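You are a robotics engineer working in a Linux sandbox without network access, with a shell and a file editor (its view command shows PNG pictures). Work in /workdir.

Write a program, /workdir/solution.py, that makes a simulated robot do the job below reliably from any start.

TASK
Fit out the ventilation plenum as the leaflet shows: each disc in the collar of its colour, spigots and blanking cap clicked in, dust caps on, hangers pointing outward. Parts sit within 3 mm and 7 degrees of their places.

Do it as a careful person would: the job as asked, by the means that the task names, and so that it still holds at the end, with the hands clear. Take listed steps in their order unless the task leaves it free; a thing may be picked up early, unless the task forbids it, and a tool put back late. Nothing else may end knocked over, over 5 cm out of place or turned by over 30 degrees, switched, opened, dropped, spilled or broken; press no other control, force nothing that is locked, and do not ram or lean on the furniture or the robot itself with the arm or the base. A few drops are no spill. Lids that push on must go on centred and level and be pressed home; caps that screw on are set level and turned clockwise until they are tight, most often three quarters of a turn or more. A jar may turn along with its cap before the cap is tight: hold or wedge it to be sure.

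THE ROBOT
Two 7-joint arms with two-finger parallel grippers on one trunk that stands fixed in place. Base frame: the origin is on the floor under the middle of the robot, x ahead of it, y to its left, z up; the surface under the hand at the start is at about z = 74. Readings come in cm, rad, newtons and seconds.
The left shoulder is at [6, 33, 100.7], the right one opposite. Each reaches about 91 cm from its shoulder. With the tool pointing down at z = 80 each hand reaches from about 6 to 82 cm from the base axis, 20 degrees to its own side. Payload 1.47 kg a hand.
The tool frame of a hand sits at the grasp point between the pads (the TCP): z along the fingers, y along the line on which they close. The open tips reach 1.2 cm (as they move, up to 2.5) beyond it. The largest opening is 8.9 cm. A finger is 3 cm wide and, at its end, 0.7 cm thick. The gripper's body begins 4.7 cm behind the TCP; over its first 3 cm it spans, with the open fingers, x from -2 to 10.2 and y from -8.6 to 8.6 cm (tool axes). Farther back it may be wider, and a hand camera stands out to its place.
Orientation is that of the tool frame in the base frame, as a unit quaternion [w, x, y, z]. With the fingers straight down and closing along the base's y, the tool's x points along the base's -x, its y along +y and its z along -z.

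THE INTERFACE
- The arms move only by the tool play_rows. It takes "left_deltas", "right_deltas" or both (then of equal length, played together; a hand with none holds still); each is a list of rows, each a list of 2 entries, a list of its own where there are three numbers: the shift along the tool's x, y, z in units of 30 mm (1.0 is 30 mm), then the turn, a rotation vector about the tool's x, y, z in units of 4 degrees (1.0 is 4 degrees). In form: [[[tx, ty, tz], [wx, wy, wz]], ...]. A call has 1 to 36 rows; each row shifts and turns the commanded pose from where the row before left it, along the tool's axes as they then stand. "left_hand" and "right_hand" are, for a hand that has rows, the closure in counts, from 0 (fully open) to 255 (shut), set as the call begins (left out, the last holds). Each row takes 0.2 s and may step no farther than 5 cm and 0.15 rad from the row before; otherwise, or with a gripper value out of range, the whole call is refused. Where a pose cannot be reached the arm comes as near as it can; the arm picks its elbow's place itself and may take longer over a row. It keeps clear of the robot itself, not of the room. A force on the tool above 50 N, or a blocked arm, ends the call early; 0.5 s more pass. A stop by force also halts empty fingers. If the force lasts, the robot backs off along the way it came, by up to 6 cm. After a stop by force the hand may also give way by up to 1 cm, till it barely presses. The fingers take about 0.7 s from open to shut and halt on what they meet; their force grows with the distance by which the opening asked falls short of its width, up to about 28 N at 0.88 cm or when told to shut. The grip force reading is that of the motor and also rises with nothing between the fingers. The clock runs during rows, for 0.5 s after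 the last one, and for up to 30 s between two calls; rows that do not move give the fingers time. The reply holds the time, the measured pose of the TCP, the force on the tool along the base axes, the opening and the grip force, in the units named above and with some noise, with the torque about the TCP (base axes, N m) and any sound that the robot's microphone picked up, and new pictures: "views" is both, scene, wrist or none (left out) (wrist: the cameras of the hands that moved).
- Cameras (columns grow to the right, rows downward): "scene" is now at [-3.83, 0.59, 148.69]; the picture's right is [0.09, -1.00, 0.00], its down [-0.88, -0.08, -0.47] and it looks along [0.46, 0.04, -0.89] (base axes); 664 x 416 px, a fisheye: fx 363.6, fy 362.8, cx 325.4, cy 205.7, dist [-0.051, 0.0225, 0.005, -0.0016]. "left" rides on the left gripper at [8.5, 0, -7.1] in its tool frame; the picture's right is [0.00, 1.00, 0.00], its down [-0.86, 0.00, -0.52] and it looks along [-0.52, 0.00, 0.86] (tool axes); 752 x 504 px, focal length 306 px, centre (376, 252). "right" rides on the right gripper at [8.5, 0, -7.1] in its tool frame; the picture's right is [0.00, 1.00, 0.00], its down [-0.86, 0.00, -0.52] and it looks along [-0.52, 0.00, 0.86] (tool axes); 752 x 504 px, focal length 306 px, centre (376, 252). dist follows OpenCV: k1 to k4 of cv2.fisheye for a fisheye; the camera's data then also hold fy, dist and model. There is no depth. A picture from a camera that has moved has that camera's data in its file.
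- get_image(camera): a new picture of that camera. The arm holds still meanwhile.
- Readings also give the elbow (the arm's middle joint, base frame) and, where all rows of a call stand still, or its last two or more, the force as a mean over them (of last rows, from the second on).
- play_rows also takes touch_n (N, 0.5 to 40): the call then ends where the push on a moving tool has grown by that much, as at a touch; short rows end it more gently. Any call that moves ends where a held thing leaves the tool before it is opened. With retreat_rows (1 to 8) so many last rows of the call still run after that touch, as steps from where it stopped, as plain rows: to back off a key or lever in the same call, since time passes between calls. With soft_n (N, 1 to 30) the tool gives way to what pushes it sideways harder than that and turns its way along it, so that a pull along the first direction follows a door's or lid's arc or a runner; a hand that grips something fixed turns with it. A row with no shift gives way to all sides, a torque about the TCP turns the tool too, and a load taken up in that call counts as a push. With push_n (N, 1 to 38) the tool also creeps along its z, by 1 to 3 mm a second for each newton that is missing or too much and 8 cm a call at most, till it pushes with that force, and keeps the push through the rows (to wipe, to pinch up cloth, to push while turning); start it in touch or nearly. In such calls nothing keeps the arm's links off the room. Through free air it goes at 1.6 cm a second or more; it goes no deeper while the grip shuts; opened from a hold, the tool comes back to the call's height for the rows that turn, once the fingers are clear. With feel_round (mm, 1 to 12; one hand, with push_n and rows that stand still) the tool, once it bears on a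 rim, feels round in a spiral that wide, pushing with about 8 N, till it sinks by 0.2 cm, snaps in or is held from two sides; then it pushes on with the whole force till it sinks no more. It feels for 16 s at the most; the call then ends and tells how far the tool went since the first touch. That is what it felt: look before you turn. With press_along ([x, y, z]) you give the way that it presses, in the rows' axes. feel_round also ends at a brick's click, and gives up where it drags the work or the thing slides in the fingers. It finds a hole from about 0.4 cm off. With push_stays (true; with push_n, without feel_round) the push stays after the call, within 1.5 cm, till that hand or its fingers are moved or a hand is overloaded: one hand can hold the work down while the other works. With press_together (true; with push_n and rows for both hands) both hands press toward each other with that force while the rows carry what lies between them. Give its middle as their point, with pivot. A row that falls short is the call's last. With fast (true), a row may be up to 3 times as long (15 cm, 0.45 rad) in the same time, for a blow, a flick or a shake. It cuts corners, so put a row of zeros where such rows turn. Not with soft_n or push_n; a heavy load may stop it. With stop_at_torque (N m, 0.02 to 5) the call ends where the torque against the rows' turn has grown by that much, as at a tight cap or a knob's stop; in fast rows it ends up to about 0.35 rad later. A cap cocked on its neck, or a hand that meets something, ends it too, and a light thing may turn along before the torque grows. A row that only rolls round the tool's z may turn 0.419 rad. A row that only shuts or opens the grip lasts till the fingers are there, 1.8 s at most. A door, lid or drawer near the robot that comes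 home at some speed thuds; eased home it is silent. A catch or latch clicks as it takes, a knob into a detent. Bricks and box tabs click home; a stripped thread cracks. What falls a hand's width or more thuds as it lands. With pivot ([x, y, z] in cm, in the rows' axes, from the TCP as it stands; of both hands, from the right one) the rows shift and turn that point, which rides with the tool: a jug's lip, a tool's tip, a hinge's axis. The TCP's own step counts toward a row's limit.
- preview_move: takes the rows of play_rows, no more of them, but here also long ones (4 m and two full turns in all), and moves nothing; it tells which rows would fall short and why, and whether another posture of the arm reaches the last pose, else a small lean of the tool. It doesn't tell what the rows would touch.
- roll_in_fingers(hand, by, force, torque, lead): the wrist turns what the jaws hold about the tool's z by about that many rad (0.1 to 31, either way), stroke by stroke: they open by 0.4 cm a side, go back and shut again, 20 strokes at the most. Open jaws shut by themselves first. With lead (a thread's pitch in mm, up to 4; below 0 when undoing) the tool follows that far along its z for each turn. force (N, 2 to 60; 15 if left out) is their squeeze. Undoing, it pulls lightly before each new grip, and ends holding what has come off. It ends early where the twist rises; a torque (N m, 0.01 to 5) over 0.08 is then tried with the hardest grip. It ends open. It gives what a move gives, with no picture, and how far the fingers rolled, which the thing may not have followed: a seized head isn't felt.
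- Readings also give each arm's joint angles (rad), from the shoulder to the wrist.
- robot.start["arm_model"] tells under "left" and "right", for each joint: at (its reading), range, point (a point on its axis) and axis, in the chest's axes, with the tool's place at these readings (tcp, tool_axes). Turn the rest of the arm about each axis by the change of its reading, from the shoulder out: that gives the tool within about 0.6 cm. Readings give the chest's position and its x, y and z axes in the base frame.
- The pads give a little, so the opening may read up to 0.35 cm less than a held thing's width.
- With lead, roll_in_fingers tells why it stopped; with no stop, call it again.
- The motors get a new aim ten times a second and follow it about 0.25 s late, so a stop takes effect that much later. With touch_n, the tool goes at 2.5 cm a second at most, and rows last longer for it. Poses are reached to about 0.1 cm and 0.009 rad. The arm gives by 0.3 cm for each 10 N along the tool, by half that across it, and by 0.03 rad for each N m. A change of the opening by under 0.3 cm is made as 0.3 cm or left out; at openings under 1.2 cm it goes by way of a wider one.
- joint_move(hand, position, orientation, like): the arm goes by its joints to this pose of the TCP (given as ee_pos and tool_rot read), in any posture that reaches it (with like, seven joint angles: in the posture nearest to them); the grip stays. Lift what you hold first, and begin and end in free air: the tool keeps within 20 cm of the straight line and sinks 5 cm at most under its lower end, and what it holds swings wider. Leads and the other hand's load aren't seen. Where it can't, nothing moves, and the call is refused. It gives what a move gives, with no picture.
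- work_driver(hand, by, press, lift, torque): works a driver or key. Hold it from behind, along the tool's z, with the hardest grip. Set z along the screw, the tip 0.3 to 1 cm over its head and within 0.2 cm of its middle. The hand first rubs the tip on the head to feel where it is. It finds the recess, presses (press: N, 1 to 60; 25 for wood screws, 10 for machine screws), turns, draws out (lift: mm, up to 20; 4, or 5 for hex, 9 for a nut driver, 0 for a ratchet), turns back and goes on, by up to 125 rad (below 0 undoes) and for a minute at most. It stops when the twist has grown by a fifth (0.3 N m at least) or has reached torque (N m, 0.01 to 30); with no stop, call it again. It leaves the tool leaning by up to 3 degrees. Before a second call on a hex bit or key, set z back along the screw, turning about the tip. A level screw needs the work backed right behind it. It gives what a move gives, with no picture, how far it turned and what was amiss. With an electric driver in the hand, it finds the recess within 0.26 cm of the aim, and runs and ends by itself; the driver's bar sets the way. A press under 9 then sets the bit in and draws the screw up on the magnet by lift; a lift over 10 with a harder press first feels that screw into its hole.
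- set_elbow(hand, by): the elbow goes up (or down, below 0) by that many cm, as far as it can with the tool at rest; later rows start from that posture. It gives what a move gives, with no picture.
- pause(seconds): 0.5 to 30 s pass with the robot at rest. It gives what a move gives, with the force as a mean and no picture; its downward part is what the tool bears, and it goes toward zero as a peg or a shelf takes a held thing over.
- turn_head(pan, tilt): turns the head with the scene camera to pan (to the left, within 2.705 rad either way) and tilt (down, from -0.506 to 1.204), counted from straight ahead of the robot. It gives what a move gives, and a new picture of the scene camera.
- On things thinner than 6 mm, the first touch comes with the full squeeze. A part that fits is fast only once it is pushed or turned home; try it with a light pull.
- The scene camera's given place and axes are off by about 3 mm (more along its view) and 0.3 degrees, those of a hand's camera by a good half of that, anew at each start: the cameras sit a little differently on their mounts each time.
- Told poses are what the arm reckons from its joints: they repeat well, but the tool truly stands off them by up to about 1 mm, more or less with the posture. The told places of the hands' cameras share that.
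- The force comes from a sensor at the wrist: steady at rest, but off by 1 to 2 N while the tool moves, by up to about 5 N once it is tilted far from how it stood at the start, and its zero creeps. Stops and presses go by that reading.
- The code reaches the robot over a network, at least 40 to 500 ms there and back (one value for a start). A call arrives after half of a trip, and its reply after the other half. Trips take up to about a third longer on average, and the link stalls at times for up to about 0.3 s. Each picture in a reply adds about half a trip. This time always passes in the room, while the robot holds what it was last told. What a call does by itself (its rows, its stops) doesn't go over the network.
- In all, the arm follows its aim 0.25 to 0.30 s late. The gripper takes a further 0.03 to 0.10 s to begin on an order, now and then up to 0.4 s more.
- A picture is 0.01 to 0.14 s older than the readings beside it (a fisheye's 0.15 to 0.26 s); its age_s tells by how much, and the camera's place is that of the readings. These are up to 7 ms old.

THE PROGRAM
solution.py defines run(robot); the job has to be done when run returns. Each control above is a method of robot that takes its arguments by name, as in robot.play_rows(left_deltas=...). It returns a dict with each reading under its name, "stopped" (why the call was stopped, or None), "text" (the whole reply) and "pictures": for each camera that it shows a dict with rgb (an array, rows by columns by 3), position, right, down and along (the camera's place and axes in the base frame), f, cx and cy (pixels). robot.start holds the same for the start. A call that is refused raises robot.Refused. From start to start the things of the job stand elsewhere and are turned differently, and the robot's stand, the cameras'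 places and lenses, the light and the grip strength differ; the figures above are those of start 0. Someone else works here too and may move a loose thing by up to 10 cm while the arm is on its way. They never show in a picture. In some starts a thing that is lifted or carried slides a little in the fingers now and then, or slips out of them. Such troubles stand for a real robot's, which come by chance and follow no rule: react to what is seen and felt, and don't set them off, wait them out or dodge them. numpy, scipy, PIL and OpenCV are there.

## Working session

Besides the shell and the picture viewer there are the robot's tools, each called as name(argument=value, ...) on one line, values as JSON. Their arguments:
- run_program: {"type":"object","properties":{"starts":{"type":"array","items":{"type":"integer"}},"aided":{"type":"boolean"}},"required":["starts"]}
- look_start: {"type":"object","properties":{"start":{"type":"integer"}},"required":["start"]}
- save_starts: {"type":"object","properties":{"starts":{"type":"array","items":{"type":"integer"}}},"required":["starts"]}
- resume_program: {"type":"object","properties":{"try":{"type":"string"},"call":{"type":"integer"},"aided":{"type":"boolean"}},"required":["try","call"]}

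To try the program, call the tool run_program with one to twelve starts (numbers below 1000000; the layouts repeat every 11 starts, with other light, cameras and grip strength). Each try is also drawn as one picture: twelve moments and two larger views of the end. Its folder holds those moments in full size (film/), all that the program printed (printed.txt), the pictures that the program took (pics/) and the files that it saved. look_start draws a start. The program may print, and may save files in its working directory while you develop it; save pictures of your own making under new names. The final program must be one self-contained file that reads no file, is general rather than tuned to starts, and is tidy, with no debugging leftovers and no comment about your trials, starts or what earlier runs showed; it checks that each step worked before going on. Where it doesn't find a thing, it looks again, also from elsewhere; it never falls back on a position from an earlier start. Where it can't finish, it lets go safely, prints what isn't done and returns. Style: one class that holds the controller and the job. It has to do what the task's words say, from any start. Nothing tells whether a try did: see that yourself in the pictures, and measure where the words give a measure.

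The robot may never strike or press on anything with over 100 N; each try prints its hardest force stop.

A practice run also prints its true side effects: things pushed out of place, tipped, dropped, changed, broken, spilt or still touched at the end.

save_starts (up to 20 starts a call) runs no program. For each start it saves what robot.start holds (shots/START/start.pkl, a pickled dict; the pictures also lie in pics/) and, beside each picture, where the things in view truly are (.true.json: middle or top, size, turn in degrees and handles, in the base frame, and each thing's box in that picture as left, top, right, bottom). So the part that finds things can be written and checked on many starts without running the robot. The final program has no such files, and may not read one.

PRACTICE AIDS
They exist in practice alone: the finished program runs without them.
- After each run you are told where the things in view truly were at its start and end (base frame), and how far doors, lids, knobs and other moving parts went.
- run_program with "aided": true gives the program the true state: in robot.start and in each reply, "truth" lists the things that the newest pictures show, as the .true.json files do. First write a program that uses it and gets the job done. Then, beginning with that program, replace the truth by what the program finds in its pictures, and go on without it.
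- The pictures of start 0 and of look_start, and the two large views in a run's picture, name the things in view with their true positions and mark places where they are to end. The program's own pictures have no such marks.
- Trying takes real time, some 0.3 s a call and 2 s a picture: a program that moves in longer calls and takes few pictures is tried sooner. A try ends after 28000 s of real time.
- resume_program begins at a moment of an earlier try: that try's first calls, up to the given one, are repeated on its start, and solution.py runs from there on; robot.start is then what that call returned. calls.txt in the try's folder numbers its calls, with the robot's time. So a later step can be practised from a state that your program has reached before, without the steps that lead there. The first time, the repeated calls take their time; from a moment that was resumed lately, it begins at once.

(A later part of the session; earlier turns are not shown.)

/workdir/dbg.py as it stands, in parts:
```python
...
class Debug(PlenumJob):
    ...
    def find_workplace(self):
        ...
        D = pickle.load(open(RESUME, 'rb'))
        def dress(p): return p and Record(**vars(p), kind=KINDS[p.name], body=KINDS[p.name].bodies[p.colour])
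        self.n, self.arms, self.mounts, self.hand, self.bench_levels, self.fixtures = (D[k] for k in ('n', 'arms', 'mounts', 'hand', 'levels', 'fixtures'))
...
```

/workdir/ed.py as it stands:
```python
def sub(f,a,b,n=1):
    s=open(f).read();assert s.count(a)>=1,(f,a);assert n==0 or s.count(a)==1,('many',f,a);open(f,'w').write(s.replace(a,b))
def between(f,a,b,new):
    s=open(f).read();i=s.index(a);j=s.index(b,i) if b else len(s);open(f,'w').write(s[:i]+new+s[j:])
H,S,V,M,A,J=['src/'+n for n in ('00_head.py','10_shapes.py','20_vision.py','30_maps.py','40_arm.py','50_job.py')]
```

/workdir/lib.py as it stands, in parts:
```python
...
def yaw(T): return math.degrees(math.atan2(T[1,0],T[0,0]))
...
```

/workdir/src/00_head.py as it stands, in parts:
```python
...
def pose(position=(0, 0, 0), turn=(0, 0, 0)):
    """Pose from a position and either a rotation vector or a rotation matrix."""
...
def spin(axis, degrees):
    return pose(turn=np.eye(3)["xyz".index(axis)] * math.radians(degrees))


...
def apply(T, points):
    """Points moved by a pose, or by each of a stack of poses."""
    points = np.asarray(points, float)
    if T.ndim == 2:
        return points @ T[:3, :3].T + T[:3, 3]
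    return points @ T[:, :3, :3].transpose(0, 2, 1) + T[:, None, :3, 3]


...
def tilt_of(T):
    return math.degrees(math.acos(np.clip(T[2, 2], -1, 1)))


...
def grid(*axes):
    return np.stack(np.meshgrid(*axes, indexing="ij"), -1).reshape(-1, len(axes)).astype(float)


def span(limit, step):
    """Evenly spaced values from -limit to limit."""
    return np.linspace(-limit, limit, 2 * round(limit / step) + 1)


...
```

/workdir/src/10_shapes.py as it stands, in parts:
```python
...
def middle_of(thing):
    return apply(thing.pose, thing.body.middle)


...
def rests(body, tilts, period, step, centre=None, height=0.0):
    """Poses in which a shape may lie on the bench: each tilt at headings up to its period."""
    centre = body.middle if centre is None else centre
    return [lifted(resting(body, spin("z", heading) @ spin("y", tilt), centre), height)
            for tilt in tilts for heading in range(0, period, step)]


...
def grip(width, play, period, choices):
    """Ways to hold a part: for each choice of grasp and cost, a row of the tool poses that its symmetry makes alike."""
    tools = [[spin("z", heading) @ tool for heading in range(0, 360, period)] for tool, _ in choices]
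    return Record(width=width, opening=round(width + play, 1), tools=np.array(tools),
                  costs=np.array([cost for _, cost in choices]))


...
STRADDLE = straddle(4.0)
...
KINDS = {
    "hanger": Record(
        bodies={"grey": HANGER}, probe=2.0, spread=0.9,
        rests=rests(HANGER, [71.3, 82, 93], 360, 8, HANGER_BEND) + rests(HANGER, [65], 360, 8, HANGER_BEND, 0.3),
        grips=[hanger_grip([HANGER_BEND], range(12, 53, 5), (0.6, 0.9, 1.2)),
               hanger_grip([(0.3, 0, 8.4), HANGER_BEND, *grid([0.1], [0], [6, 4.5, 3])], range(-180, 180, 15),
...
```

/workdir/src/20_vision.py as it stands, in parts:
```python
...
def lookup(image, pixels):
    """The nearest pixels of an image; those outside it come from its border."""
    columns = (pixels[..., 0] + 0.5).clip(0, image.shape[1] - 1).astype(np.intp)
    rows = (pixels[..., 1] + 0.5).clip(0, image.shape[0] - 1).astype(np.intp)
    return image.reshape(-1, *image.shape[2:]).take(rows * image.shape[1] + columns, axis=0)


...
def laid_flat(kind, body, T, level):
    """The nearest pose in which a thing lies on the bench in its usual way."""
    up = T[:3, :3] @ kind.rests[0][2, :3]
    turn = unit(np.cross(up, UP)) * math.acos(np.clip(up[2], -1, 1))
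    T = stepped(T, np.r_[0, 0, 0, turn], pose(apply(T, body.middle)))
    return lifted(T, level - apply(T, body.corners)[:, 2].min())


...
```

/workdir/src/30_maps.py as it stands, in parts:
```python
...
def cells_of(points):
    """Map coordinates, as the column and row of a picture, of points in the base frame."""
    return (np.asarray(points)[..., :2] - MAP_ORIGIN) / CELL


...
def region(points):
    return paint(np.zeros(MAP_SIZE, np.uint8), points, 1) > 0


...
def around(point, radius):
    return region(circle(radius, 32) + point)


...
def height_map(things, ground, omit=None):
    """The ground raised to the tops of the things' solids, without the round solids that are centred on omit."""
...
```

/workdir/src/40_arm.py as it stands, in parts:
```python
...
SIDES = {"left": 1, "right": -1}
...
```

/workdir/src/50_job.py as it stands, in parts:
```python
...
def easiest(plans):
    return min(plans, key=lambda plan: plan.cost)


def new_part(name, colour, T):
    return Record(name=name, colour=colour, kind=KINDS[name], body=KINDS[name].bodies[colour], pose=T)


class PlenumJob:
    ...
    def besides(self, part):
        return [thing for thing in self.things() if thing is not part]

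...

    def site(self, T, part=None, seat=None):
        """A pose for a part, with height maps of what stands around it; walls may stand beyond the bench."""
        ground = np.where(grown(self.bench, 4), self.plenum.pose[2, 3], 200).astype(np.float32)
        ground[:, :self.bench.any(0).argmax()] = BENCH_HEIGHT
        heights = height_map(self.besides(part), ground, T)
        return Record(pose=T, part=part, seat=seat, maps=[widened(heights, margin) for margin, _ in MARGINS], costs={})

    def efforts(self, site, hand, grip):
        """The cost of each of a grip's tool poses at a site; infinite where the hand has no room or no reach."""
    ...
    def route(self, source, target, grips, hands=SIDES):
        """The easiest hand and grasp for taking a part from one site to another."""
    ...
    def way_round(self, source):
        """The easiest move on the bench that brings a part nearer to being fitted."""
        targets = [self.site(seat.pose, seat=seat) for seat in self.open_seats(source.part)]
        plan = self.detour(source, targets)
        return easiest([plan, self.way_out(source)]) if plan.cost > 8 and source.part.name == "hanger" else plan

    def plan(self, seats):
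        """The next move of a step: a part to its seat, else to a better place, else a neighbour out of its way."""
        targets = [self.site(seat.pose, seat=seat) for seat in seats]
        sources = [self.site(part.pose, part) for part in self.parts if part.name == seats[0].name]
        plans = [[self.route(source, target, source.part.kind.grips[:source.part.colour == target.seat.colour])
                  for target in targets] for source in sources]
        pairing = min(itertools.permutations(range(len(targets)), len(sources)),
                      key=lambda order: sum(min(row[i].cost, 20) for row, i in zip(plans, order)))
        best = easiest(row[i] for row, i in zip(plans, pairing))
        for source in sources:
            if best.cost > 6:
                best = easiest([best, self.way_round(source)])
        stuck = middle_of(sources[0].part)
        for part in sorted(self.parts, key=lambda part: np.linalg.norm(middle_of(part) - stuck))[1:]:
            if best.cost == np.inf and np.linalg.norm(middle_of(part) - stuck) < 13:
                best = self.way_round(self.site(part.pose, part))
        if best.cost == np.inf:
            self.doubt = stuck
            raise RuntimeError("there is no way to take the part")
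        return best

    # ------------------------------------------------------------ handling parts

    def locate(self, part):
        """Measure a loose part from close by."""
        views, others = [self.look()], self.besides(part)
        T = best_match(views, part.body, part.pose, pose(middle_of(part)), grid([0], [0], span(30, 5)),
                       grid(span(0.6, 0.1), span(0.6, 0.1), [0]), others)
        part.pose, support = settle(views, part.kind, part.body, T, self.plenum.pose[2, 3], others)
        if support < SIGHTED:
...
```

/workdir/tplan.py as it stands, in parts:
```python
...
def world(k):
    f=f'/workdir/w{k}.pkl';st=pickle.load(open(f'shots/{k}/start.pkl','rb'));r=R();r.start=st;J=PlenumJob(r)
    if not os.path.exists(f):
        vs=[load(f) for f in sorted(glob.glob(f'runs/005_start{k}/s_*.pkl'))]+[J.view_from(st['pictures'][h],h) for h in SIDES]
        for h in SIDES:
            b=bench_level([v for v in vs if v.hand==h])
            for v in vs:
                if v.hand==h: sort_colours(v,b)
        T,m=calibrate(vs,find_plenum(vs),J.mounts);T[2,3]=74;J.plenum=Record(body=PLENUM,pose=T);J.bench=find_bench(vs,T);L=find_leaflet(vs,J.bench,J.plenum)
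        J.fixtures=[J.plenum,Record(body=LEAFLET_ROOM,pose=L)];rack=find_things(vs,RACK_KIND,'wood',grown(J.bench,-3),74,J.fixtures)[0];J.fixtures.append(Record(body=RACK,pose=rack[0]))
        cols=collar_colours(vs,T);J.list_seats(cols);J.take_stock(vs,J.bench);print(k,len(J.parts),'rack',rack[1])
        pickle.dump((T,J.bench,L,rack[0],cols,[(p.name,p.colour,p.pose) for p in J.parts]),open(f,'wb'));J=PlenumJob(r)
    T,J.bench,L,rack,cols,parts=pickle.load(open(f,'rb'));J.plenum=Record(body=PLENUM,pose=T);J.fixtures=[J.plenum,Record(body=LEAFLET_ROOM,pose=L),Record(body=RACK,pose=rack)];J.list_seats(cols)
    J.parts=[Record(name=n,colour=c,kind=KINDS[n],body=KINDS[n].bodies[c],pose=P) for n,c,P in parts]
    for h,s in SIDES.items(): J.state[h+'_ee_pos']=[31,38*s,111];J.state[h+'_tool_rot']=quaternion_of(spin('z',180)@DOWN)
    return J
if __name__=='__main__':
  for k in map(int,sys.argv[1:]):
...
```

View /workdir/v/a.png

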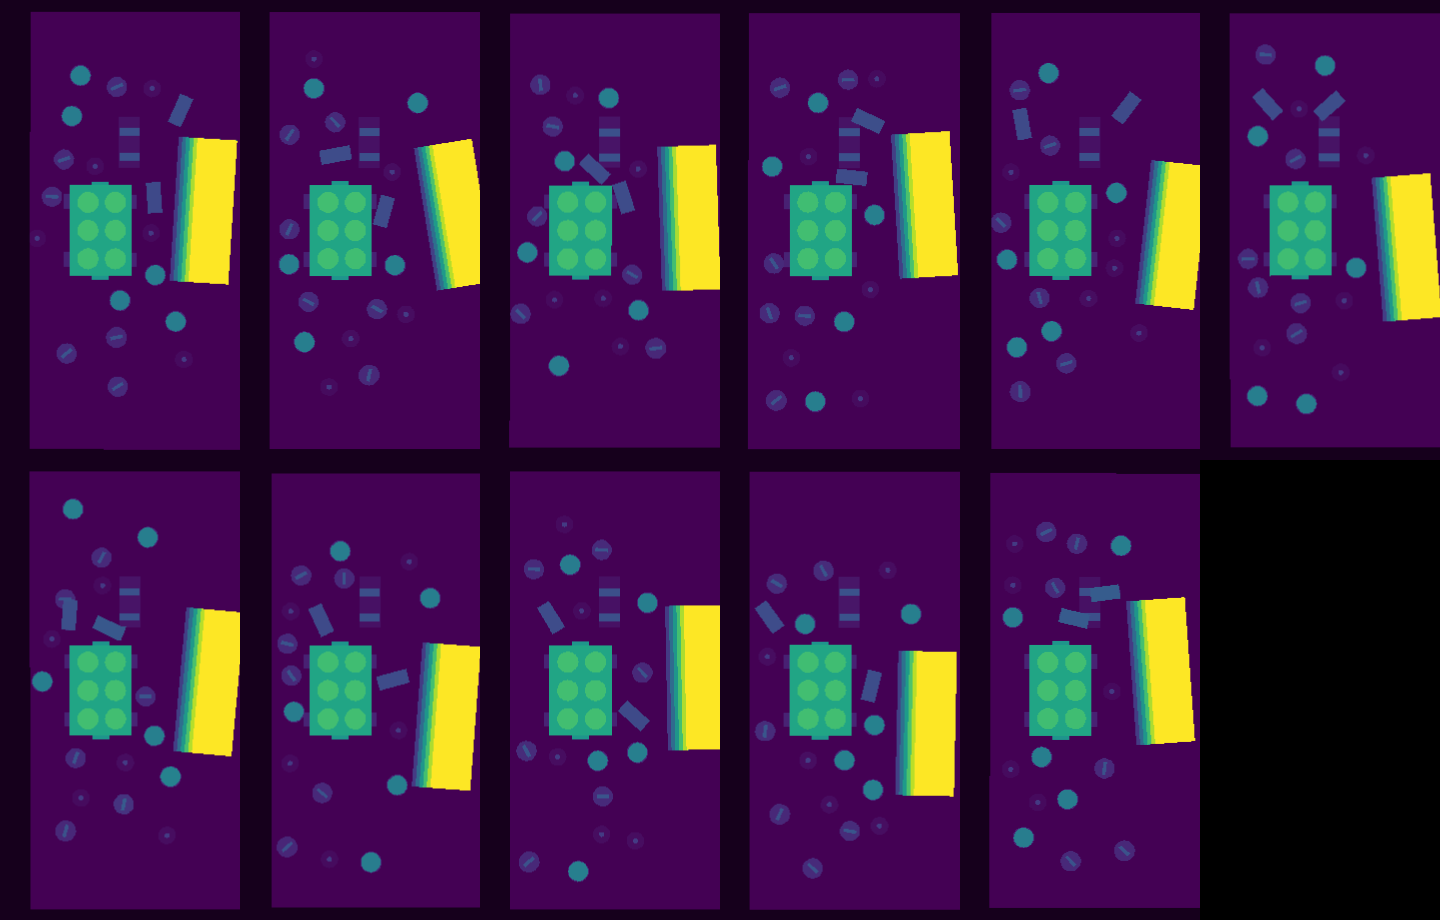

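```bash
cd /workdir; python3 - <<'EOF'
from ed import *
sub(J,'''    def site(self, T, part=None, seat=None):''','''    def site(self, T, part=None, seat=None, things=None):''')
sub(J,"heights = height_map(self.besides(part), ground, T)","heights = height_map(things or self.besides(part), ground, T)")
sub(J,"body=KINDS[name].bodies[colour], pose=T)","body=KINDS[name].bodies[colour], pose=T,\n                  weighed=False)")
between(J,"    def plan(self, seats):","    # ------------------------------------------------------------ handling",'''    def hemmed_in(self, part):
        """Whether the fingers will be short of room for a part when the plenum is built up as far as its step."""
        before = list(KINDS)[:list(KINDS).index(part.name)]
        things = self.fixtures + [other for other in self.parts if other is not part and other.name not in before]
        things += [new_part(seat.name, seat.colour, seat.pose) for seat in self.seats
                   if seat.name in before + [part.name]]
        source = self.site(part.pose, part, things=things)
        return all(self.efforts(source, hand, grip).min() > 2 for grip in part.kind.grips for hand in SIDES)

    def freeing(self, part):
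        """A move on the bench that helps to get at a part: its own if there is one, else that of a neighbour."""
        def distance(other):
            return np.linalg.norm(middle_of(other) - middle_of(part))
        plans = (self.way_round(self.site(other.pose, other))
                 for other in sorted(self.parts, key=distance) if distance(other) < 13)
        return next((plan for plan in plans if plan.cost < np.inf), Record(cost=np.inf))

    def plan(self, seats):
        """The next move: first any part is freed that would be hard to get at later, then the easiest goes on."""
        for part in self.parts:
            plan = self.freeing(part) if not part.weighed and self.hemmed_in(part) else Record(cost=np.inf)
            if plan.cost < np.inf:
                return plan
            part.weighed = True
        targets = [self.site(seat.pose, seat=seat) for seat in seats]
        sources = [self.site(part.pose, part) for part in self.parts if part.name == seats[0].name]
        plans = [[self.route(source, target, source.part.kind.grips[:source.part.colour == target.seat.colour])
                  for target in targets] for source in sources]
        pairing = min(itertools.permutations(range(len(targets)), len(sources)),
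                      key=lambda order: sum(min(row[i].cost, 20) for row, i in zip(plans, order)))
        best = easiest(row[i] for row, i in zip(plans, pairing))
        for source in sources:
            if best.cost > 6:
                best = easiest([best, self.way_round(source) if best.cost < np.inf else self.freeing(source.part)])
        if best.cost == np.inf:
            self.doubt = middle_of(sources[0].part)
            raise RuntimeError("there is no way to take the part")
        return best

''')
sub('tplan.py',"Record(name=n,colour=c,kind=KINDS[n],body=KINDS[n].bodies[c],pose=P)","new_part(n,c,P)")
sub('dbg.py',"def dress(p): return p and Record(**vars(p), kind=KINDS[p.name], body=KINDS[p.name].bodies[p.colour])","def dress(p): return p and new_part(p.name, p.colour, p.pose)")
s=open('tplan.py').read();i=s.index("if __name__")
s=s[:i]+'''def scramble(seed):
    rng=np.random.default_rng(seed);J=world(seed%11);P=J.plenum.pose[:3,3].copy()
    sh=np.r_[rng.choice([42.5,47.5,52.5,57.5,57.5,62.5]),rng.choice([-6,-1,4,9,14]),74]-P;sh[2]=0
    for f in J.fixtures+J.seats: f.pose=pose(sh)@f.pose
    P+=sh;J.fixtures[1].pose=pose(P+(rng.uniform(21.5,26.5),rng.uniform(-9,9),0))@spin('z',rng.uniform(-9,9))
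    J.bench=region(grid((-21,44.5),(-65,65))+P[:2]);parts=J.parts;J.parts=[]
    for p in parts:
        h=height_map(J.things(),np.float32(0))
        for _ in range(5000):
            if p.name=='hanger':
                c=J.fixtures[2].pose[:3,3]+(*rng.normal(0,(13,12)),0);T=pose((*c[:2],74))@spin('z',rng.uniform(0,360))@p.kind.rests[0];o=apply(T,p.body.edges[:,0])
                if (lookup(h,cells_of(o))<o[:,2]).all() and o[:,0].min()>P[0]-20 and np.hypot(c[0]-6,abs(c[1])-33)<76 and lookup(h,cells_of(apply(T,grid([0],span(2,.5),np.arange(9))))).max()<76: break
            else:
                c=P+(rng.uniform(-19,25),rng.uniform(-53,53),0);T=pose((*c[:2],74))@spin('z',rng.uniform(0,360));gapmin=3.4 if rng.random()<.1 else 6
                if h[around(c,gapmin)].max()==0 and 22<np.hypot(c[0]-6,abs(c[1])-33)<78 and np.hypot(*c[:2])<95: break
        p.pose=T;J.parts.append(p)
    return J
def play(J,tag):
    t0=time.time();out=[];moves=0;fail=False
    for name in KINDS:
        for i in range(30):
            seats=[s for s in J.seats if s.name==name and not s.part]
            if not seats or not any(p.name==name for p in J.parts): break
            try: p=J.plan(seats)
            except RuntimeError: out.append(f'NOPLAN {name} {[q.pose[:3,3]-J.plenum.pose[:3,3] for q in J.parts if q.name==name]}');fail=True;break
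            moves+=1;part=p.source.part;J.hand=p.hand;J.tried.append(part.pose@p.grasp)
            if p.grip is STRADDLE:
                m0=middle_of(part);part.pose=laid_flat(part.kind,part.body,p.moves[-1]@part.pose,74);part.weighed=False
                out.append(f"DRAG {p.hand[0]} {p.cost:.0f} {np.round(m0[:2])}->{np.round(middle_of(part)[:2])} turn {yaw(p.moves[-1]):.0f}");continue
            lean=180-tilt_of(part.pose@p.grasp)
            if p.cost>3.5 or not p.target.seat: out.append(f"{part.name[:4]} {p.hand[0]} {p.cost:.0f} ({part.pose[0,3]:.0f},{part.pose[1,3]:.0f}) L{lean:.0f}"+('' if p.target.seat else f' VIA w{p.grip.width}'))
            part.pose=p.goal
            if p.target.seat: p.target.seat.part=part;J.parts=[q for q in J.parts if q is not part]
        else: out.append('LOOP');fail=True
        if fail: break
    print(tag,'FAIL' if fail else 'ok',moves,round(time.time()-t0),'s:',' | '.join(out[:14]),flush=True)
    if fail:
        h=height_map(J.things(),np.float32(74));im=cv2.applyColorMap(((h-74)*20).clip(0,255).astype(np.uint8),cv2.COLORMAP_VIRIDIS);c=cells_of(middle_of([q for q in J.parts if q.name==name][0]))
        cv2.imwrite(f'v/fail{tag}.png',cv2.warpAffine(im,np.float32([[3,0,200-3*c[0]],[0,3,200-3*c[1]]]),(400,400),flags=0))
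if __name__=='__main__':
    for k in map(int,sys.argv[1:]): play(world(k) if k<11 else scramble(k),k)
'''
open('tplan.py','w').write(s)
EOF
export OMP_NUM_THREADS=1 OPENBLAS_NUM_THREADS=1; python3 tplan.py 2 1 3 4 0 7 & python3 tplan.py 5 6 9 10 8; wait; (python3 tplan.py $(seq 100 129) > v/r1.txt 2>&1 &) ; (python3 tplan.py $(seq 130 159) > v/r2.txt 2>&1 &); sleep 420; cat v/r1.txt v/r2.txt | cut -c1-250
```

```text
5 ok 19 7 s: hang r 5 (63,-25) L24 | hang r 5 (51,-26) L24 | dust r 4 (56,-13) L30 | dust l 2 (58,31) L15 VIA w5.8
2 ok 22 15 s: DRAG r 16 [ 62. -19.]->[ 60. -22.] turn 40 | hang r 6 (59,-27) L11 VIA w4.0 | DRAG r 9 [ 70. -11.]->[ 74. -12.] turn -20 | hang r 6 (71,-16) L4 VIA w4.0 | dust r 5 (44,-5) L20
6 ok 21 11 s: DRAG r 9 [ 55. -15.]->[ 52. -16.] turn 20 | hang r 6 (48,-19) L11 VIA w4.0 | hang r 5 (44,-23) L21 VIA w4.0
1 ok 20 13 s: DRAG r 10 [ 71. -12.]->[ 75. -15.] turn 20 | hang r 4 (78,-19) L11 VIA w4.0
9 ok 21 12 s: DRAG l 9 [73.  8.]->[76.  6.] turn 20 | hang l 4 (78,2) L11 VIA w4.0 | hang l 4 (40,-17) L11 VIA w4.0 | spig r 4 (85,-14) L30
10 ok 20 8 s: hang l 6 (71,-22) L50 VIA w4.0 | hang r 11 (72,-30) L10 VIA w4.0 | disc r 4 (78,-1) L20
3 ok 21 10 s: DRAG r 11 [ 72. -17.]->[ 78. -18.] turn -20 | hang r 5 (81,-32) L11 VIA w4.0 | hang r 3 (82,-19) L11 VIA w4.0
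4 ok 18 6 s: 
8 ok 20 10 s: hang r 7 (77,5) L11 VIA w4.0 | hang l 6 (46,-32) L26 VIA w4.0
0 ok 18 6 s: hang l 5 (58,-0) L49
7 ok 20 8 s: hang l 4 (35,-21) L11 VIA w4.0 | hang r 3 (63,-0) L11 VIA w4.0
100 ok 18 6 s: hang r 4 (46,-20) L34
101 ok 19 7 s: hang r 6 (56,-23) L24 | hang l 5 (44,-17) L4 VIA w4.0
102 ok 18 6 s: 
103 ok 19 8 s: hang r 5 (69,-12) L11 VIA w4.0
104 ok 19 7 s: hang r 3 (72,-19) L11 VIA w4.0
105 ok 18 6 s: 
106 ok 19 7 s: hang r 5 (52,-25) L29 | hang l 4 (45,-15) L26 VIA w4.0
107 ok 19 7 s: hang r 5 (68,-14) L4 VIA w4.0
108 ok 19 7 s: hang l 4 (63,-16) L26 VIA w4.0
109 ok 19 7 s: hang l 7 (58,-11) L4 VIA w4.0
110 ok 20 8 s: hang r 5 (45,-26) L11 VIA w4.0 | hang r 4 (68,-26) L11 VIA w4.0
111 ok 20 10 s: DRAG r 9 [ 78. -35.]->[ 77. -33.] turn -20 | hang r 5 (69,-41) L4 VIA w4.0
112 ok 20 8 s: hang r 5 (62,-14) L11 VIA w4.0 | hang r 4 (64,-38) L11 VIA w4.0
113 ok 19 8 s: DRAG l 8 [41. 11.]->[39. 13.] turn 0
114 ok 21 9 s: hang l 5 (53,-6) L11 VIA w4.0 | hang r 6 (34,-39) L11 VIA w4.0 | dust l 3 (41,31) L30 VIA w5.8
115 ok 20 10 s: DRAG r 10 [ 72. -21.]->[ 72. -11.] turn 0 | hang r 5 (73,-16) L4 VIA w4.0
116 ok 21 11 s: DRAG r 8 [ 62. -21.]->[ 65. -17.] turn -20 | hang r 6 (45,-40) L4 VIA w4.0 | hang r 4 (67,-12) L11 VIA w4.0
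117 ok 18 6 s: 
118 ok 19 8 s: hang l 6 (50,-3) L4 VIA w4.0 | dust l 5 (39,27) L20
119 ok 19 7 s: hang r 5 (81,-10) L11 VIA w4.0 | dust l 5 (46,-5) L0
120 ok 18 6 s: 
121 ok 20 9 s: hang r 5 (67,-32) L4 VIA w4.0 | hang r 6 (65,-13) L11 VIA w4.0
122 ok 21 10 s: DRAG r 11 [76. -0.]->[77. -1.] turn 40 | hang r 6 (79,3) L24 | hang r 8 (56,-24) L26 VIA w4.0 | hang r 5 (46,-46) L59 | dust l 2 (78,53) L15 VIA w5.8
123 ok 19 7 s: hang l 4 (36,-13) L24 | hang r 5 (80,-33) L11 VIA w4.0
124 ok 19 8 s: hang r 6 (72,-28) L4 VIA w4.0 | blan r 4 (83,-21) L30 | dust r 4 (61,-13) L20
125 ok 18 7 s: hang r 5 (56,-26) L24
126 ok 20 11 s: DRAG r 10 [ 46. -24.]->[ 40. -26.] turn 40 | hang r 7 (43,-23) L4 VIA w4.0
127 ok 19 8 s: hang r 6 (71,-28) L4 VIA w4.0
128 ok 20 11 s: hang r 5 (44,-22) L4 VIA w4.0 | hang r 7 (67,-5) L4 VIA w4.0
129 ok 19 7 s: hang r 4 (76,-18) L11 VIA w4.0
130 ok 20 14 s: DRAG r 10 [71. -2.]->[ 72. -10.] turn -20 | hang r 3 (84,-23) L26 VIA w4.0
131 ok 19 7 s: hang r 7 (73,-26) L4 VIA w4.0
132 ok 21 11 s: DRAG r 8 [ 58. -25.]->[ 54. -24.] turn -20 | hang r 5 (51,-21) L26 VIA w4.0 | dust r 2 (78,-46) L15 VIA w5.8
133 ok 19 8 s: hang r 5 (42,-17) L49 | hang r 7 (63,-23) L4 VIA w4.0
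134 ok 21 12 s: DRAG l 8 [56. -4.]->[54. -7.] turn 20 | hang l 4 (50,-9) L11 VIA w4.0 | hang r 4 (71,-20) L11 VIA w4.0
135 ok 20 8 s: hang l 4 (48,-23) L11 VIA w4.0 | hang r 3 (56,-30) L11 VIA w4.0
136 ok 20 9 s: DRAG r 10 [ 79. -39.]->[ 76. -41.] turn -20 | hang r 5 (75,-45) L4 VIA w4.0
137 ok 21 11 s: DRAG r 10 [ 82. -12.]->[ 83. -13.] turn 20 | hang r 4 (71,-24) L11 VIA w4.0 | hang r 4 (88,-11) L26 VIA w4.0
138 ok 18 6 s: dust r 4 (76,2) L30
139 ok 19 8 s: DRAG r 8 [ 57. -48.]->[ 58. -46.] turn -20
140 ok 19 7 s: dust r 2 (80,-36) L15 VIA w5.8
141 ok 21 13 s: spig r 1 (58,-32) L0 VIA w5.6 | DRAG r 8 [ 62. -25.]->[ 60. -28.] turn -20 | DRAG r 9 [ 78. -26.]->[ 76. -28.] turn 0 | hang l 5 (64,-30) L34
142 ok 22 13 s: dust r 2 (42,-42) L0 VIA w5.8 | DRAG r 8 [ 48. -40.]->[ 46. -42.] turn -0 | hang r 4 (50,-45) L4 VIA w4.0 | hang r 6 (75,-43) L4 VIA w4.0
143 ok 19 7 s: hang r 5 (74,-38) L29 | blan l 2 (79,8) L15 VIA w6.0
144 ok 19 7 s: hang r 5 (65,-22) L19 | hang r 5 (50,-28) L4 VIA w4.0
145 ok 18 6 s: hang r 5 (72,-37) L24
146 ok 21 10 s: hang r 5 (45,5) L4 VIA w4.0 | hang l 3 (58,-13) L11 VIA w4.0 | dust r 2 (77,-27) L15 VIA w5.8
147 ok 18 6 s: 
148 ok 20 10 s: DRAG l 9 [ 43. -11.]->[ 37. -10.] turn 20 | hang r 6 (75,-21) L4 VIA w4.0
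149 ok 19 7 s: hang r 5 (36,-27) L11 VIA w4.0
150 ok 21 9 s: DRAG r 8 [ 74. -38.]->[ 75. -35.] turn 20 | hang r 3 (78,-31) L11 VIA w4.0 | hang r 3 (74,-26) L11 VIA w4.0
151 ok 19 8 s: hang r 4 (59,-58) L24 | dust r 2 (81,-24) L15 VIA w5.8
152 ok 18 7 s: hang l 5 (49,-26) L34
153 ok 20 10 s: hang r 5 (66,-23) L11 VIA w4.0 | hang l 4 (77,-1) L11 VIA w4.0 | blan l 5 (80,44) L30
154 ok 18 6 s: 
155 ok 19 8 s: hang r 7 (31,-20) L11 VIA w4.0
156 ok 20 13 s: DRAG r 11 [ 77. -13.]->[ 77. -21.] turn -40 | hang r 5 (45,-50) L41 VIA w4.0
157 ok 18 6 s: 
158 ok 18 6 s: hang r 4 (60,-23) L24
159 ok 20 8 s: hang r 3 (82,-23) L11 VIA w4.0 | hang l 7 (49,-9) L19 VIA w4.0
```

```bash
cd /workdir && cat mk.sh && wc -l src/* && ./mk.sh && python -c "import ast;ast.parse(open('solution.py').read())" && ls runs
```

```text
#!/bin/bash
# mk.sh [final | resume-state-file]
cd /workdir
if [ "$1" = final ]; then cat src/*.py > solution.py; else cat src/*.py dbg.py > solution.py; [ -n "$1" ] && sed -i "s#^RESUME = None#RESUME = '$(realpath $1)'#" solution.py; fi
python3 -m py_compile solution.py && echo built
  100 src/00_head.py
  238 src/10_shapes.py
  255 src/20_vision.py
  165 src/30_maps.py
   92 src/40_arm.py
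  611 src/50_job.py
 1461 total
built
002_start1
003_start0
004_start0
005_start0
005_start1
005_start10
005_start2
005_start3
005_start4
005_start5
005_start6
005_start7
005_start8
005_start9
006_start0
007_start4
007_start5
008_start4
009_start1
009_start10
009_start2
009_start3
009_start6
009_start9
010_start2
011_start2
012_start2
013_start2
014_start2
```

```bash
cd /workdir && cat src/00_head.py src/10_shapes.py
```

```text
"""Fit out the ventilation plenum in the leaflet's order: hangers, discs, blanking cap, spigots, dust caps.

Parts are found by colour and measured by fitting their outlines to the hand cameras' pictures.
Grasps are planned against a height map of the bench and the arms' kinematics.
Lengths are in cm, forces in N and angles in degrees; joint angles and rotation vectors are in rad.
"""
import itertools
import math
import re
from functools import lru_cache
from types import SimpleNamespace as Record

import cv2
import numpy as np

cv2.setNumThreads(1)


# ---------------------------------------------------------------- poses (4 x 4 matrices)

UP = np.array([0.0, 0.0, 1.0])


def pose(position=(0, 0, 0), turn=(0, 0, 0)):
    """Pose from a position and either a rotation vector or a rotation matrix."""
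    turn = np.asarray(turn, float)
    T = np.eye(4)
    T[:3, :3] = turn if turn.ndim == 2 else cv2.Rodrigues(turn)[0]
    T[:3, 3] = position
    return T


def spin(axis, degrees):
    return pose(turn=np.eye(3)["xyz".index(axis)] * math.radians(degrees))


def inverse(T):
    return pose(-T[:3, 3] @ T[:3, :3], T[:3, :3].T)


def apply(T, points):
    """Points moved by a pose, or by each of a stack of poses."""
    points = np.asarray(points, float)
    if T.ndim == 2:
        return points @ T[:3, :3].T + T[:3, 3]
    return points @ T[:, :3, :3].transpose(0, 2, 1) + T[:, None, :3, 3]


def lifted(T, height):
    return pose(UP * height) @ T


def turn_of(T):
    return cv2.Rodrigues(np.ascontiguousarray(T[:3, :3]))[0].ravel()


def from_quaternion(position, quaternion):
    axis = np.array(quaternion[1:], float)
    return pose(position, 2 * math.atan2(np.linalg.norm(axis), quaternion[0]) * unit(axis))


def quaternion_of(T):
    half = np.linalg.norm(turn_of(T)) / 2
    return [math.cos(half), *(math.sin(half) * unit(turn_of(T))).tolist()]


def turn_between(A, B):
    return math.degrees(np.linalg.norm(turn_of(inverse(A) @ B)))


def tilt_of(T):
    return math.degrees(math.acos(np.clip(T[2, 2], -1, 1)))


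def gap(A, B):
    """Level distance between the origins of two poses."""
    return float(np.linalg.norm(A[:2, 3] - B[:2, 3]))


def stepped(T, step, frame):
    """The pose shifted by step[:3] and turned by step[3:], both in the given frame."""
    return frame @ pose(step[:3], step[3:]) @ inverse(frame) @ T


def unit(vectors):
    return vectors / np.maximum(np.linalg.norm(vectors, axis=-1, keepdims=True), 1e-9)


def grid(*axes):
    return np.stack(np.meshgrid(*axes, indexing="ij"), -1).reshape(-1, len(axes)).astype(float)


def span(limit, step):
    """Evenly spaced values from -limit to limit."""
    return np.linspace(-limit, limit, 2 * round(limit / step) + 1)


def circle(radius, count, height=0.0):
    angles = np.arange(count) * 2 * np.pi / count
    return np.column_stack([radius * np.cos(angles), radius * np.sin(angles), np.full(count, height)])


# ---------------------------------------------------------------- shapes

def edge_samples(points, tangents, one_face, other_face):
    """Points on edges, each with its tangent and the normals of the two faces that meet there."""
    return np.stack(np.broadcast_arrays(points, tangents, one_face, other_face), 1)


def block(x, y, z, spacing=0.35):
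    ends = np.sort(np.array([x, y, z], float))
    axes, edges = np.eye(3), []
    for a, b, c in ((0, 1, 2), (1, 2, 0), (2, 0, 1)):
        length = ends[a, 1] - ends[a, 0]
        count = max(1, round(length / spacing))
        run = np.outer(ends[a, 0] + (np.arange(count) + 0.5) * length / count, axes[a])
        for i, j in itertools.product((0, 1), repeat=2):
            points = run + ends[b, i] * axes[b] + ends[c, j] * axes[c]
            edges.append(edge_samples(points, axes[a], axes[b] * (2 * i - 1), axes[c] * (2 * j - 1)))
    return Record(edges=np.concatenate(edges), corners=grid(*ends), ends=ends, radii=None)


def tube(outer, inner, z, centre=(0, 0), sides=48, spacing=0.4):
    radial, middle = circle(1, sides), np.array([*centre, 0.0])
    around = np.cross(UP, radial)
    edges = [edge_samples(middle + radius * radial + height * UP, around, side * radial, end * UP)
             for radius, side in ((outer, 1), (inner, -1)) if radius for height, end in zip(z, (-1, 1))]
    facet = around * math.tan(math.pi / sides)
    edges += [edge_samples(middle + outer * radial + height * UP, UP, radial - facet, radial + facet)
              for height in np.arange(z[0] + spacing, z[1] - spacing / 2, spacing)]
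    ends = np.array([(c - outer, c + outer) for c in centre] + [z])
    corners = np.concatenate([middle + circle(outer, 24, height) for height in z])
    return Record(edges=np.concatenate(edges), corners=corners, ends=ends, radii=(outer, inner))


def marking(points, tangents):
    """A line on a surface, which shows from every side."""
    return edge_samples(points, tangents, UP, -UP)


def ring(radius, count, centre):
    return marking(circle(radius, count) + centre, np.cross(UP, circle(1, count)))


def shape(*solids, markings=()):
    corners = np.concatenate([solid.corners for solid in solids])
    middle = (corners.min(0) + corners.max(0)) / 2
    return Record(solids=solids, edges=np.concatenate([solid.edges for solid in solids] + list(markings)),
                  corners=corners, middle=middle, radius=np.linalg.norm(corners - middle, axis=1).max())


def middle_of(thing):
    return apply(thing.pose, thing.body.middle)


def hidden(body, T, points, eye, margin):
    """Which points a shape at a pose, grown by a margin, hides from the eye."""
    points, eye = apply(inverse(T), points), apply(inverse(T), eye)
    rays = eye - points + 1e-9
    covered = np.zeros(len(points), bool)
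    for solid in body.solids:
        low, high = (solid.ends[:, 0] - margin - points) / rays, (solid.ends[:, 1] + margin - points) / rays
        enter, leave = np.minimum(low, high).max(1).clip(min=0), np.maximum(low, high).min(1).clip(max=1)
        if solid.radii is None:
            covered |= enter < leave
            continue
        offset, run = points[:, :2] - solid.ends[:2].mean(1), (rays[:, :2] ** 2).sum(1)
        nearest = -(offset * rays[:, :2]).sum(1) / run
        miss = (offset ** 2).sum(1) - nearest ** 2 * run
        outer, bore = (np.sqrt((radius ** 2 - miss).clip(min=0) / run)
                       for radius in (solid.radii[0] + margin, solid.radii[1] and solid.radii[1] - margin))
        enter, leave = np.maximum(enter, nearest - outer), np.minimum(leave, nearest + outer)
        covered |= (enter < leave) & ((enter < nearest - bore) | (leave > nearest + bore))
    return covered


def resting(body, turn, centre):
    """The pose in which a shape, turned so, touches the plane z = 0 with a point of it over the origin."""
    x, y, _ = apply(turn, centre)
    return pose((-x, -y, -apply(turn, body.corners)[:, 2].min())) @ turn


# ---------------------------------------------------------------- the hand

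FULL_OPENING = 8.88
CAMERA, CAMERA_SLANT = np.array([8.5, 0.0, -7.1]), 31.1
DOWN = spin("y", 180)


def tip_reach(opening):
    """How far the fingertips stand beyond the TCP; the fingers swing on links."""
    return math.sqrt(5.5 ** 2 - (opening / 2 - 0.9) ** 2) - 2.99


@lru_cache(maxsize=32)
def fingers(narrow, wide):
    """The room that the fingers and the palm take while the opening goes from wide to narrow."""
    tip, solids = tip_reach(narrow), [block((-2.1, 2.1), (-5.1, 5.1), (-7.5, -4.7), 1.0)]
    for side in (-1, 1):
        for half, inner, outer, back, front in ((1.5, 0, 0.75, 0.9, 0), (1.6, 0, 1.3, 4.0, 0.9),
                                                (1.3, -0.6, 2.4, 5.2, 3.9), (1.0, -0.6, 3.5, 6.4, 5.0),
                                                (1.0, -0.6, 4.2, 9.5, 6.2)):
            solids.append(block((-half, half), (side * (narrow / 2 + inner), side * (wide / 2 + outer)),
                                (tip - back, tip - front), 0.75))
    return shape(*solids)


HOUSING = shape(block((-3.6, 3.6), (-5.2, 5.2), (-15, -7), 1.2), block((-5.4, -3), (-2, 2), (-13, -7.8), 1.2),
                block((6.8, 10.3), (-1.6, 1.6), (-9, -5.4), 0.8), block((3, 7), (-0.7, 0.7), (-11.5, -8), 1.2),
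                tube(6, 0, (-32, -15), sides=16, spacing=2.5))


@lru_cache(maxsize=32)
def hand_points(narrow, wide):
    bodies = (fingers(narrow, wide), HOUSING)
    return np.concatenate([body.edges[:, 0] for body in bodies] + [body.corners for body in bodies])


# ---------------------------------------------------------------- the things of the job

BENCH_HEIGHT = 74.0
LID, COLLAR_TOP = 7.5, 8.9
COLLARS = [(0.345 + 4.14 * row, 8.48 * column) for row in (1, -1) for column in (1, 0, -1)]
PLENUM = shape(block((-9.18, 9.18), (-13.45, 13.45), (0, LID), 0.5),
               *[tube(3.03, 2.64, (LID, COLLAR_TOP), centre) for centre in COLLARS],
               *[tube(2.8, 1.72, (LID - 0.1, LID), centre) for centre in COLLARS],
               *[block((-2.4, 2.4), (side * 13.4, side * 14.6), (2.65, 6.65)) for side in (-1, 1)],
               *[block((end * 9.1, end * 10.8), (side * 6.7, side * 10.7), (0, 1.2), 2)
                 for end in (-1, 1) for side in (-1, 1)])
RACK = shape(block((-3, 3), (-7.5, 7.5), (0, 0.6)),
             *[block((-2.93, 2.93), (y - 1, y + 1), (0.6, 3.1)) for y in (-3, 4.5)])
LEAFLET, LEAFLET_LEAN, LEAFLET_TOP = shape(block((0, 0.05), (-21, 21), (0.5, 30.2), 1.0)), 30, 27
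LEAFLET_ROOM = shape(*[block((height / 2 - 0.3, 17), (-21.5, 21.5), (0, height + 2.25), 50)
                       for height in np.arange(0, LEAFLET_TOP, 2.25)])

HOLE_RADII = {"orange": 0.225, "purple": 0.29, "yellow": 0.355, "blue": 0.42, "green": 0.48}
DISCS = {colour: shape(tube(2.5, 0, (0, 0.4)), tube(0.6, 0, (0.4, 2.2), sides=16, spacing=0.7),
                       markings=[ring(radius, 8, hole) for hole in circle(1.36, 6, 0.39)])
         for colour, radius in HOLE_RADII.items()}
DISC = DISCS["yellow"]
BLANKING_CAP = shape(tube(2.45, 0, (0, 1.0)), tube(3.0, 0, (1.0, 1.4)),
                     block((-1.75, 1.75), (-0.37, 0.37), (1.4, 3.2), 0.5))
SPIGOT = shape(tube(2.45, 2.3, (0, 1.0)), tube(3.05, 2.3, (1.0, 1.4)), tube(2.8, 2.56, (1.4, 5.4)),
               markings=[ring(2.8, 48, height * UP) for height in (4.0, 4.3)])
DUST_CAP = shape(tube(2.4, 0, (0, 1.2)), tube(2.9, 0, (1.2, 1.5)), block((-1.72, 1.72), (-0.37, 0.37), (1.5, 3.3), 0.5))
HANGER = shape(block((0, 0.2), (-2, 2), (0.05, 8.5)), block((0, 3), (-2, 2), (8.25, 8.5)),
               tube(0.82, 0, (8.5, 8.7), (1.68, 0), sides=16),
               markings=[marking(grid([0], np.linspace(-1.8, 1.8, 10), [8.5]), (0, 1, 0))])


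def rests(body, tilts, period, step, centre=None, height=0.0):
    """Poses in which a shape may lie on the bench: each tilt at headings up to its period."""
    centre = body.middle if centre is None else centre
    return [lifted(resting(body, spin("z", heading) @ spin("y", tilt), centre), height)
            for tilt in tilts for heading in range(0, period, step)]


def grasp(point, lean, bite, width):
    """The tool's pose, leaning about its closing line, with its fingertips bite cm past a point."""
    return pose(point) @ spin("y", lean) @ DOWN @ pose((0, 0, bite - tip_reach(width)))


def grip(width, play, period, choices):
    """Ways to hold a part: for each choice of grasp and cost, a row of the tool poses that its symmetry makes alike."""
    tools = [[spin("z", heading) @ tool for heading in range(0, 360, period)] for tool, _ in choices]
    return Record(width=width, opening=round(width + play, 1), tools=np.array(tools),
                  costs=np.array([cost for _, cost in choices]))


def top_grip(width, floor, bite, period, headings=(0,)):
    """Grasps from above on a knob, rib or tube, best with the fingertips just clear of the plate under it."""
    choices = []
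    for lean, heading, spare in itertools.product(range(-30, 31, 10), headings, (0.25, 0.9)):
        height = floor + spare + 1.5 * abs(math.sin(math.radians(lean))) + bite * math.cos(math.radians(lean))
        choices.append((spin("z", heading) @ grasp((0, 0, height), lean, bite, width),
                        (lean / 18) ** 2 + 4 * (spare - 0.25)))
    return grip(width, 1.3, period, choices)


def rim_grip(width, height, bite, period):
    """Grasps from all sides across a round part's rim, for moving it about."""
    return grip(width, 1.4, period, [(spin("z", heading) @ grasp((0, 0, height), lean, bite, width), 1.0)
                                     for heading in range(0, period, 20) for lean in range(0, 360, 15)])


def hanger_grip(points, leans, bites):
    """Grasps across a hanger's width; the camera is best placed where it sees the back of the plate."""
    return grip(4.0, 1.4, 360, [(grasp(point, -lean, bite, 4.0) @ spin("z", flip),
                                 ((lean - 32) / 30) ** 2 + flip / 120 + (max(bites) - bite))
                                for point in points for lean in leans for bite in bites for flip in (0, 180)])


def straddle(opening):
    """Ways to set one fingertip on a lying hanger's plate and one on its flange, so as to drag it."""
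    choices = []
    for slope, lean, aside in itertools.product((12, 19, 27, 35), (-16, -8, 0, 8, 16), (-0.8, 0, 0.8)):
        on_flange = pose((opening * math.sin(math.radians(slope)), aside, 8.7)) @ spin("y", slope - 90)
        tips = on_flange @ pose((-opening / 2, 0, 1.5 * abs(math.sin(math.radians(lean))))) @ spin("x", lean) @ DOWN
        choices += [(tips @ spin("z", flip) @ pose(-tip_reach(opening) * UP),
                     ((slope - 23) / 12) ** 2 + (lean / 10) ** 2 + abs(aside)) for flip in (90, -90)]
    return grip(opening, 0, 360, choices)


# How each kind of thing is found:
#   bodies: its shape in each colour; probe: the height at which that colour shows;
#   rests: how it may lie, the usual way first; spread: how far from its colour these are centred.
# How it is fitted:
#   grips: the first is for fitting it, the others only for moving it about; lays: how it is put down;
#   seat: its height on the plenum; entry: how deep it goes in; push: the force that takes it home;
#   clicks: whether that is heard.
HANGER_BEND = (0.6, 0, 7.6)
STRADDLE = straddle(4.0)
RACK_KIND = Record(bodies={"wood": RACK}, probe=1.0, spread=-1, rests=rests(RACK, [0], 360, 6))
KINDS = {
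    "hanger": Record(
        bodies={"grey": HANGER}, probe=2.0, spread=0.9,
        rests=rests(HANGER, [71.3, 82, 93], 360, 8, HANGER_BEND) + rests(HANGER, [65], 360, 8, HANGER_BEND, 0.3),
        grips=[hanger_grip([HANGER_BEND], range(12, 53, 5), (0.6, 0.9, 1.2)),
               hanger_grip([(0.3, 0, 8.4), HANGER_BEND, *grid([0.1], [0], [6, 4.5, 3])], range(-180, 180, 15),
                           (0.5, 0.9))],
        period=360, lays=rests(HANGER, [71.3], 360, 30), seat=2.95, entry=3.7, push=5, clicks=False),
    "disc": Record(
        bodies=DISCS, probe=0.4, spread=-1, rests=rests(DISC, [0], 60, 10),
        grips=[top_grip(1.2, 0.4, 0.7, 60, range(0, 60, 15))],
        period=60, lays=rests(DISC, [0], 1, 1), seat=LID, entry=1.4, push=6, clicks=False),
    "blanking cap": Record(
        bodies={"black": BLANKING_CAP}, probe=1.4, spread=-1, rests=rests(BLANKING_CAP, [0], 180, 10),
        grips=[top_grip(0.8, 1.4, 0.7, 180), rim_grip(6.0, 1.2, 0.4, 180)],
        period=180, lays=rests(BLANKING_CAP, [0], 180, 30), seat=LID + 0.4, entry=1.0, push=36, clicks=True),
    "spigot": Record(
        bodies={"grey": SPIGOT}, probe=2.5, spread=-1, rests=rests(SPIGOT, [0], 1, 1),
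        grips=[top_grip(5.6, 1.4, 1.6, 15), rim_grip(5.6, 3.4, 1.0, 15)],
        period=15, lays=rests(SPIGOT, [0], 1, 1), seat=LID + 0.4, entry=1.0, push=36, clicks=True),
    "dust cap": Record(
        bodies={"red": DUST_CAP}, probe=1.5, spread=-1, rests=rests(DUST_CAP, [0], 180, 10),
        grips=[top_grip(0.8, 1.5, 0.7, 180), rim_grip(5.8, 1.35, 0.4, 180)],
        period=180, lays=rests(DUST_CAP, [0], 180, 30), seat=LID + 4.6, entry=1.2, push=22, clicks=False),
}
```

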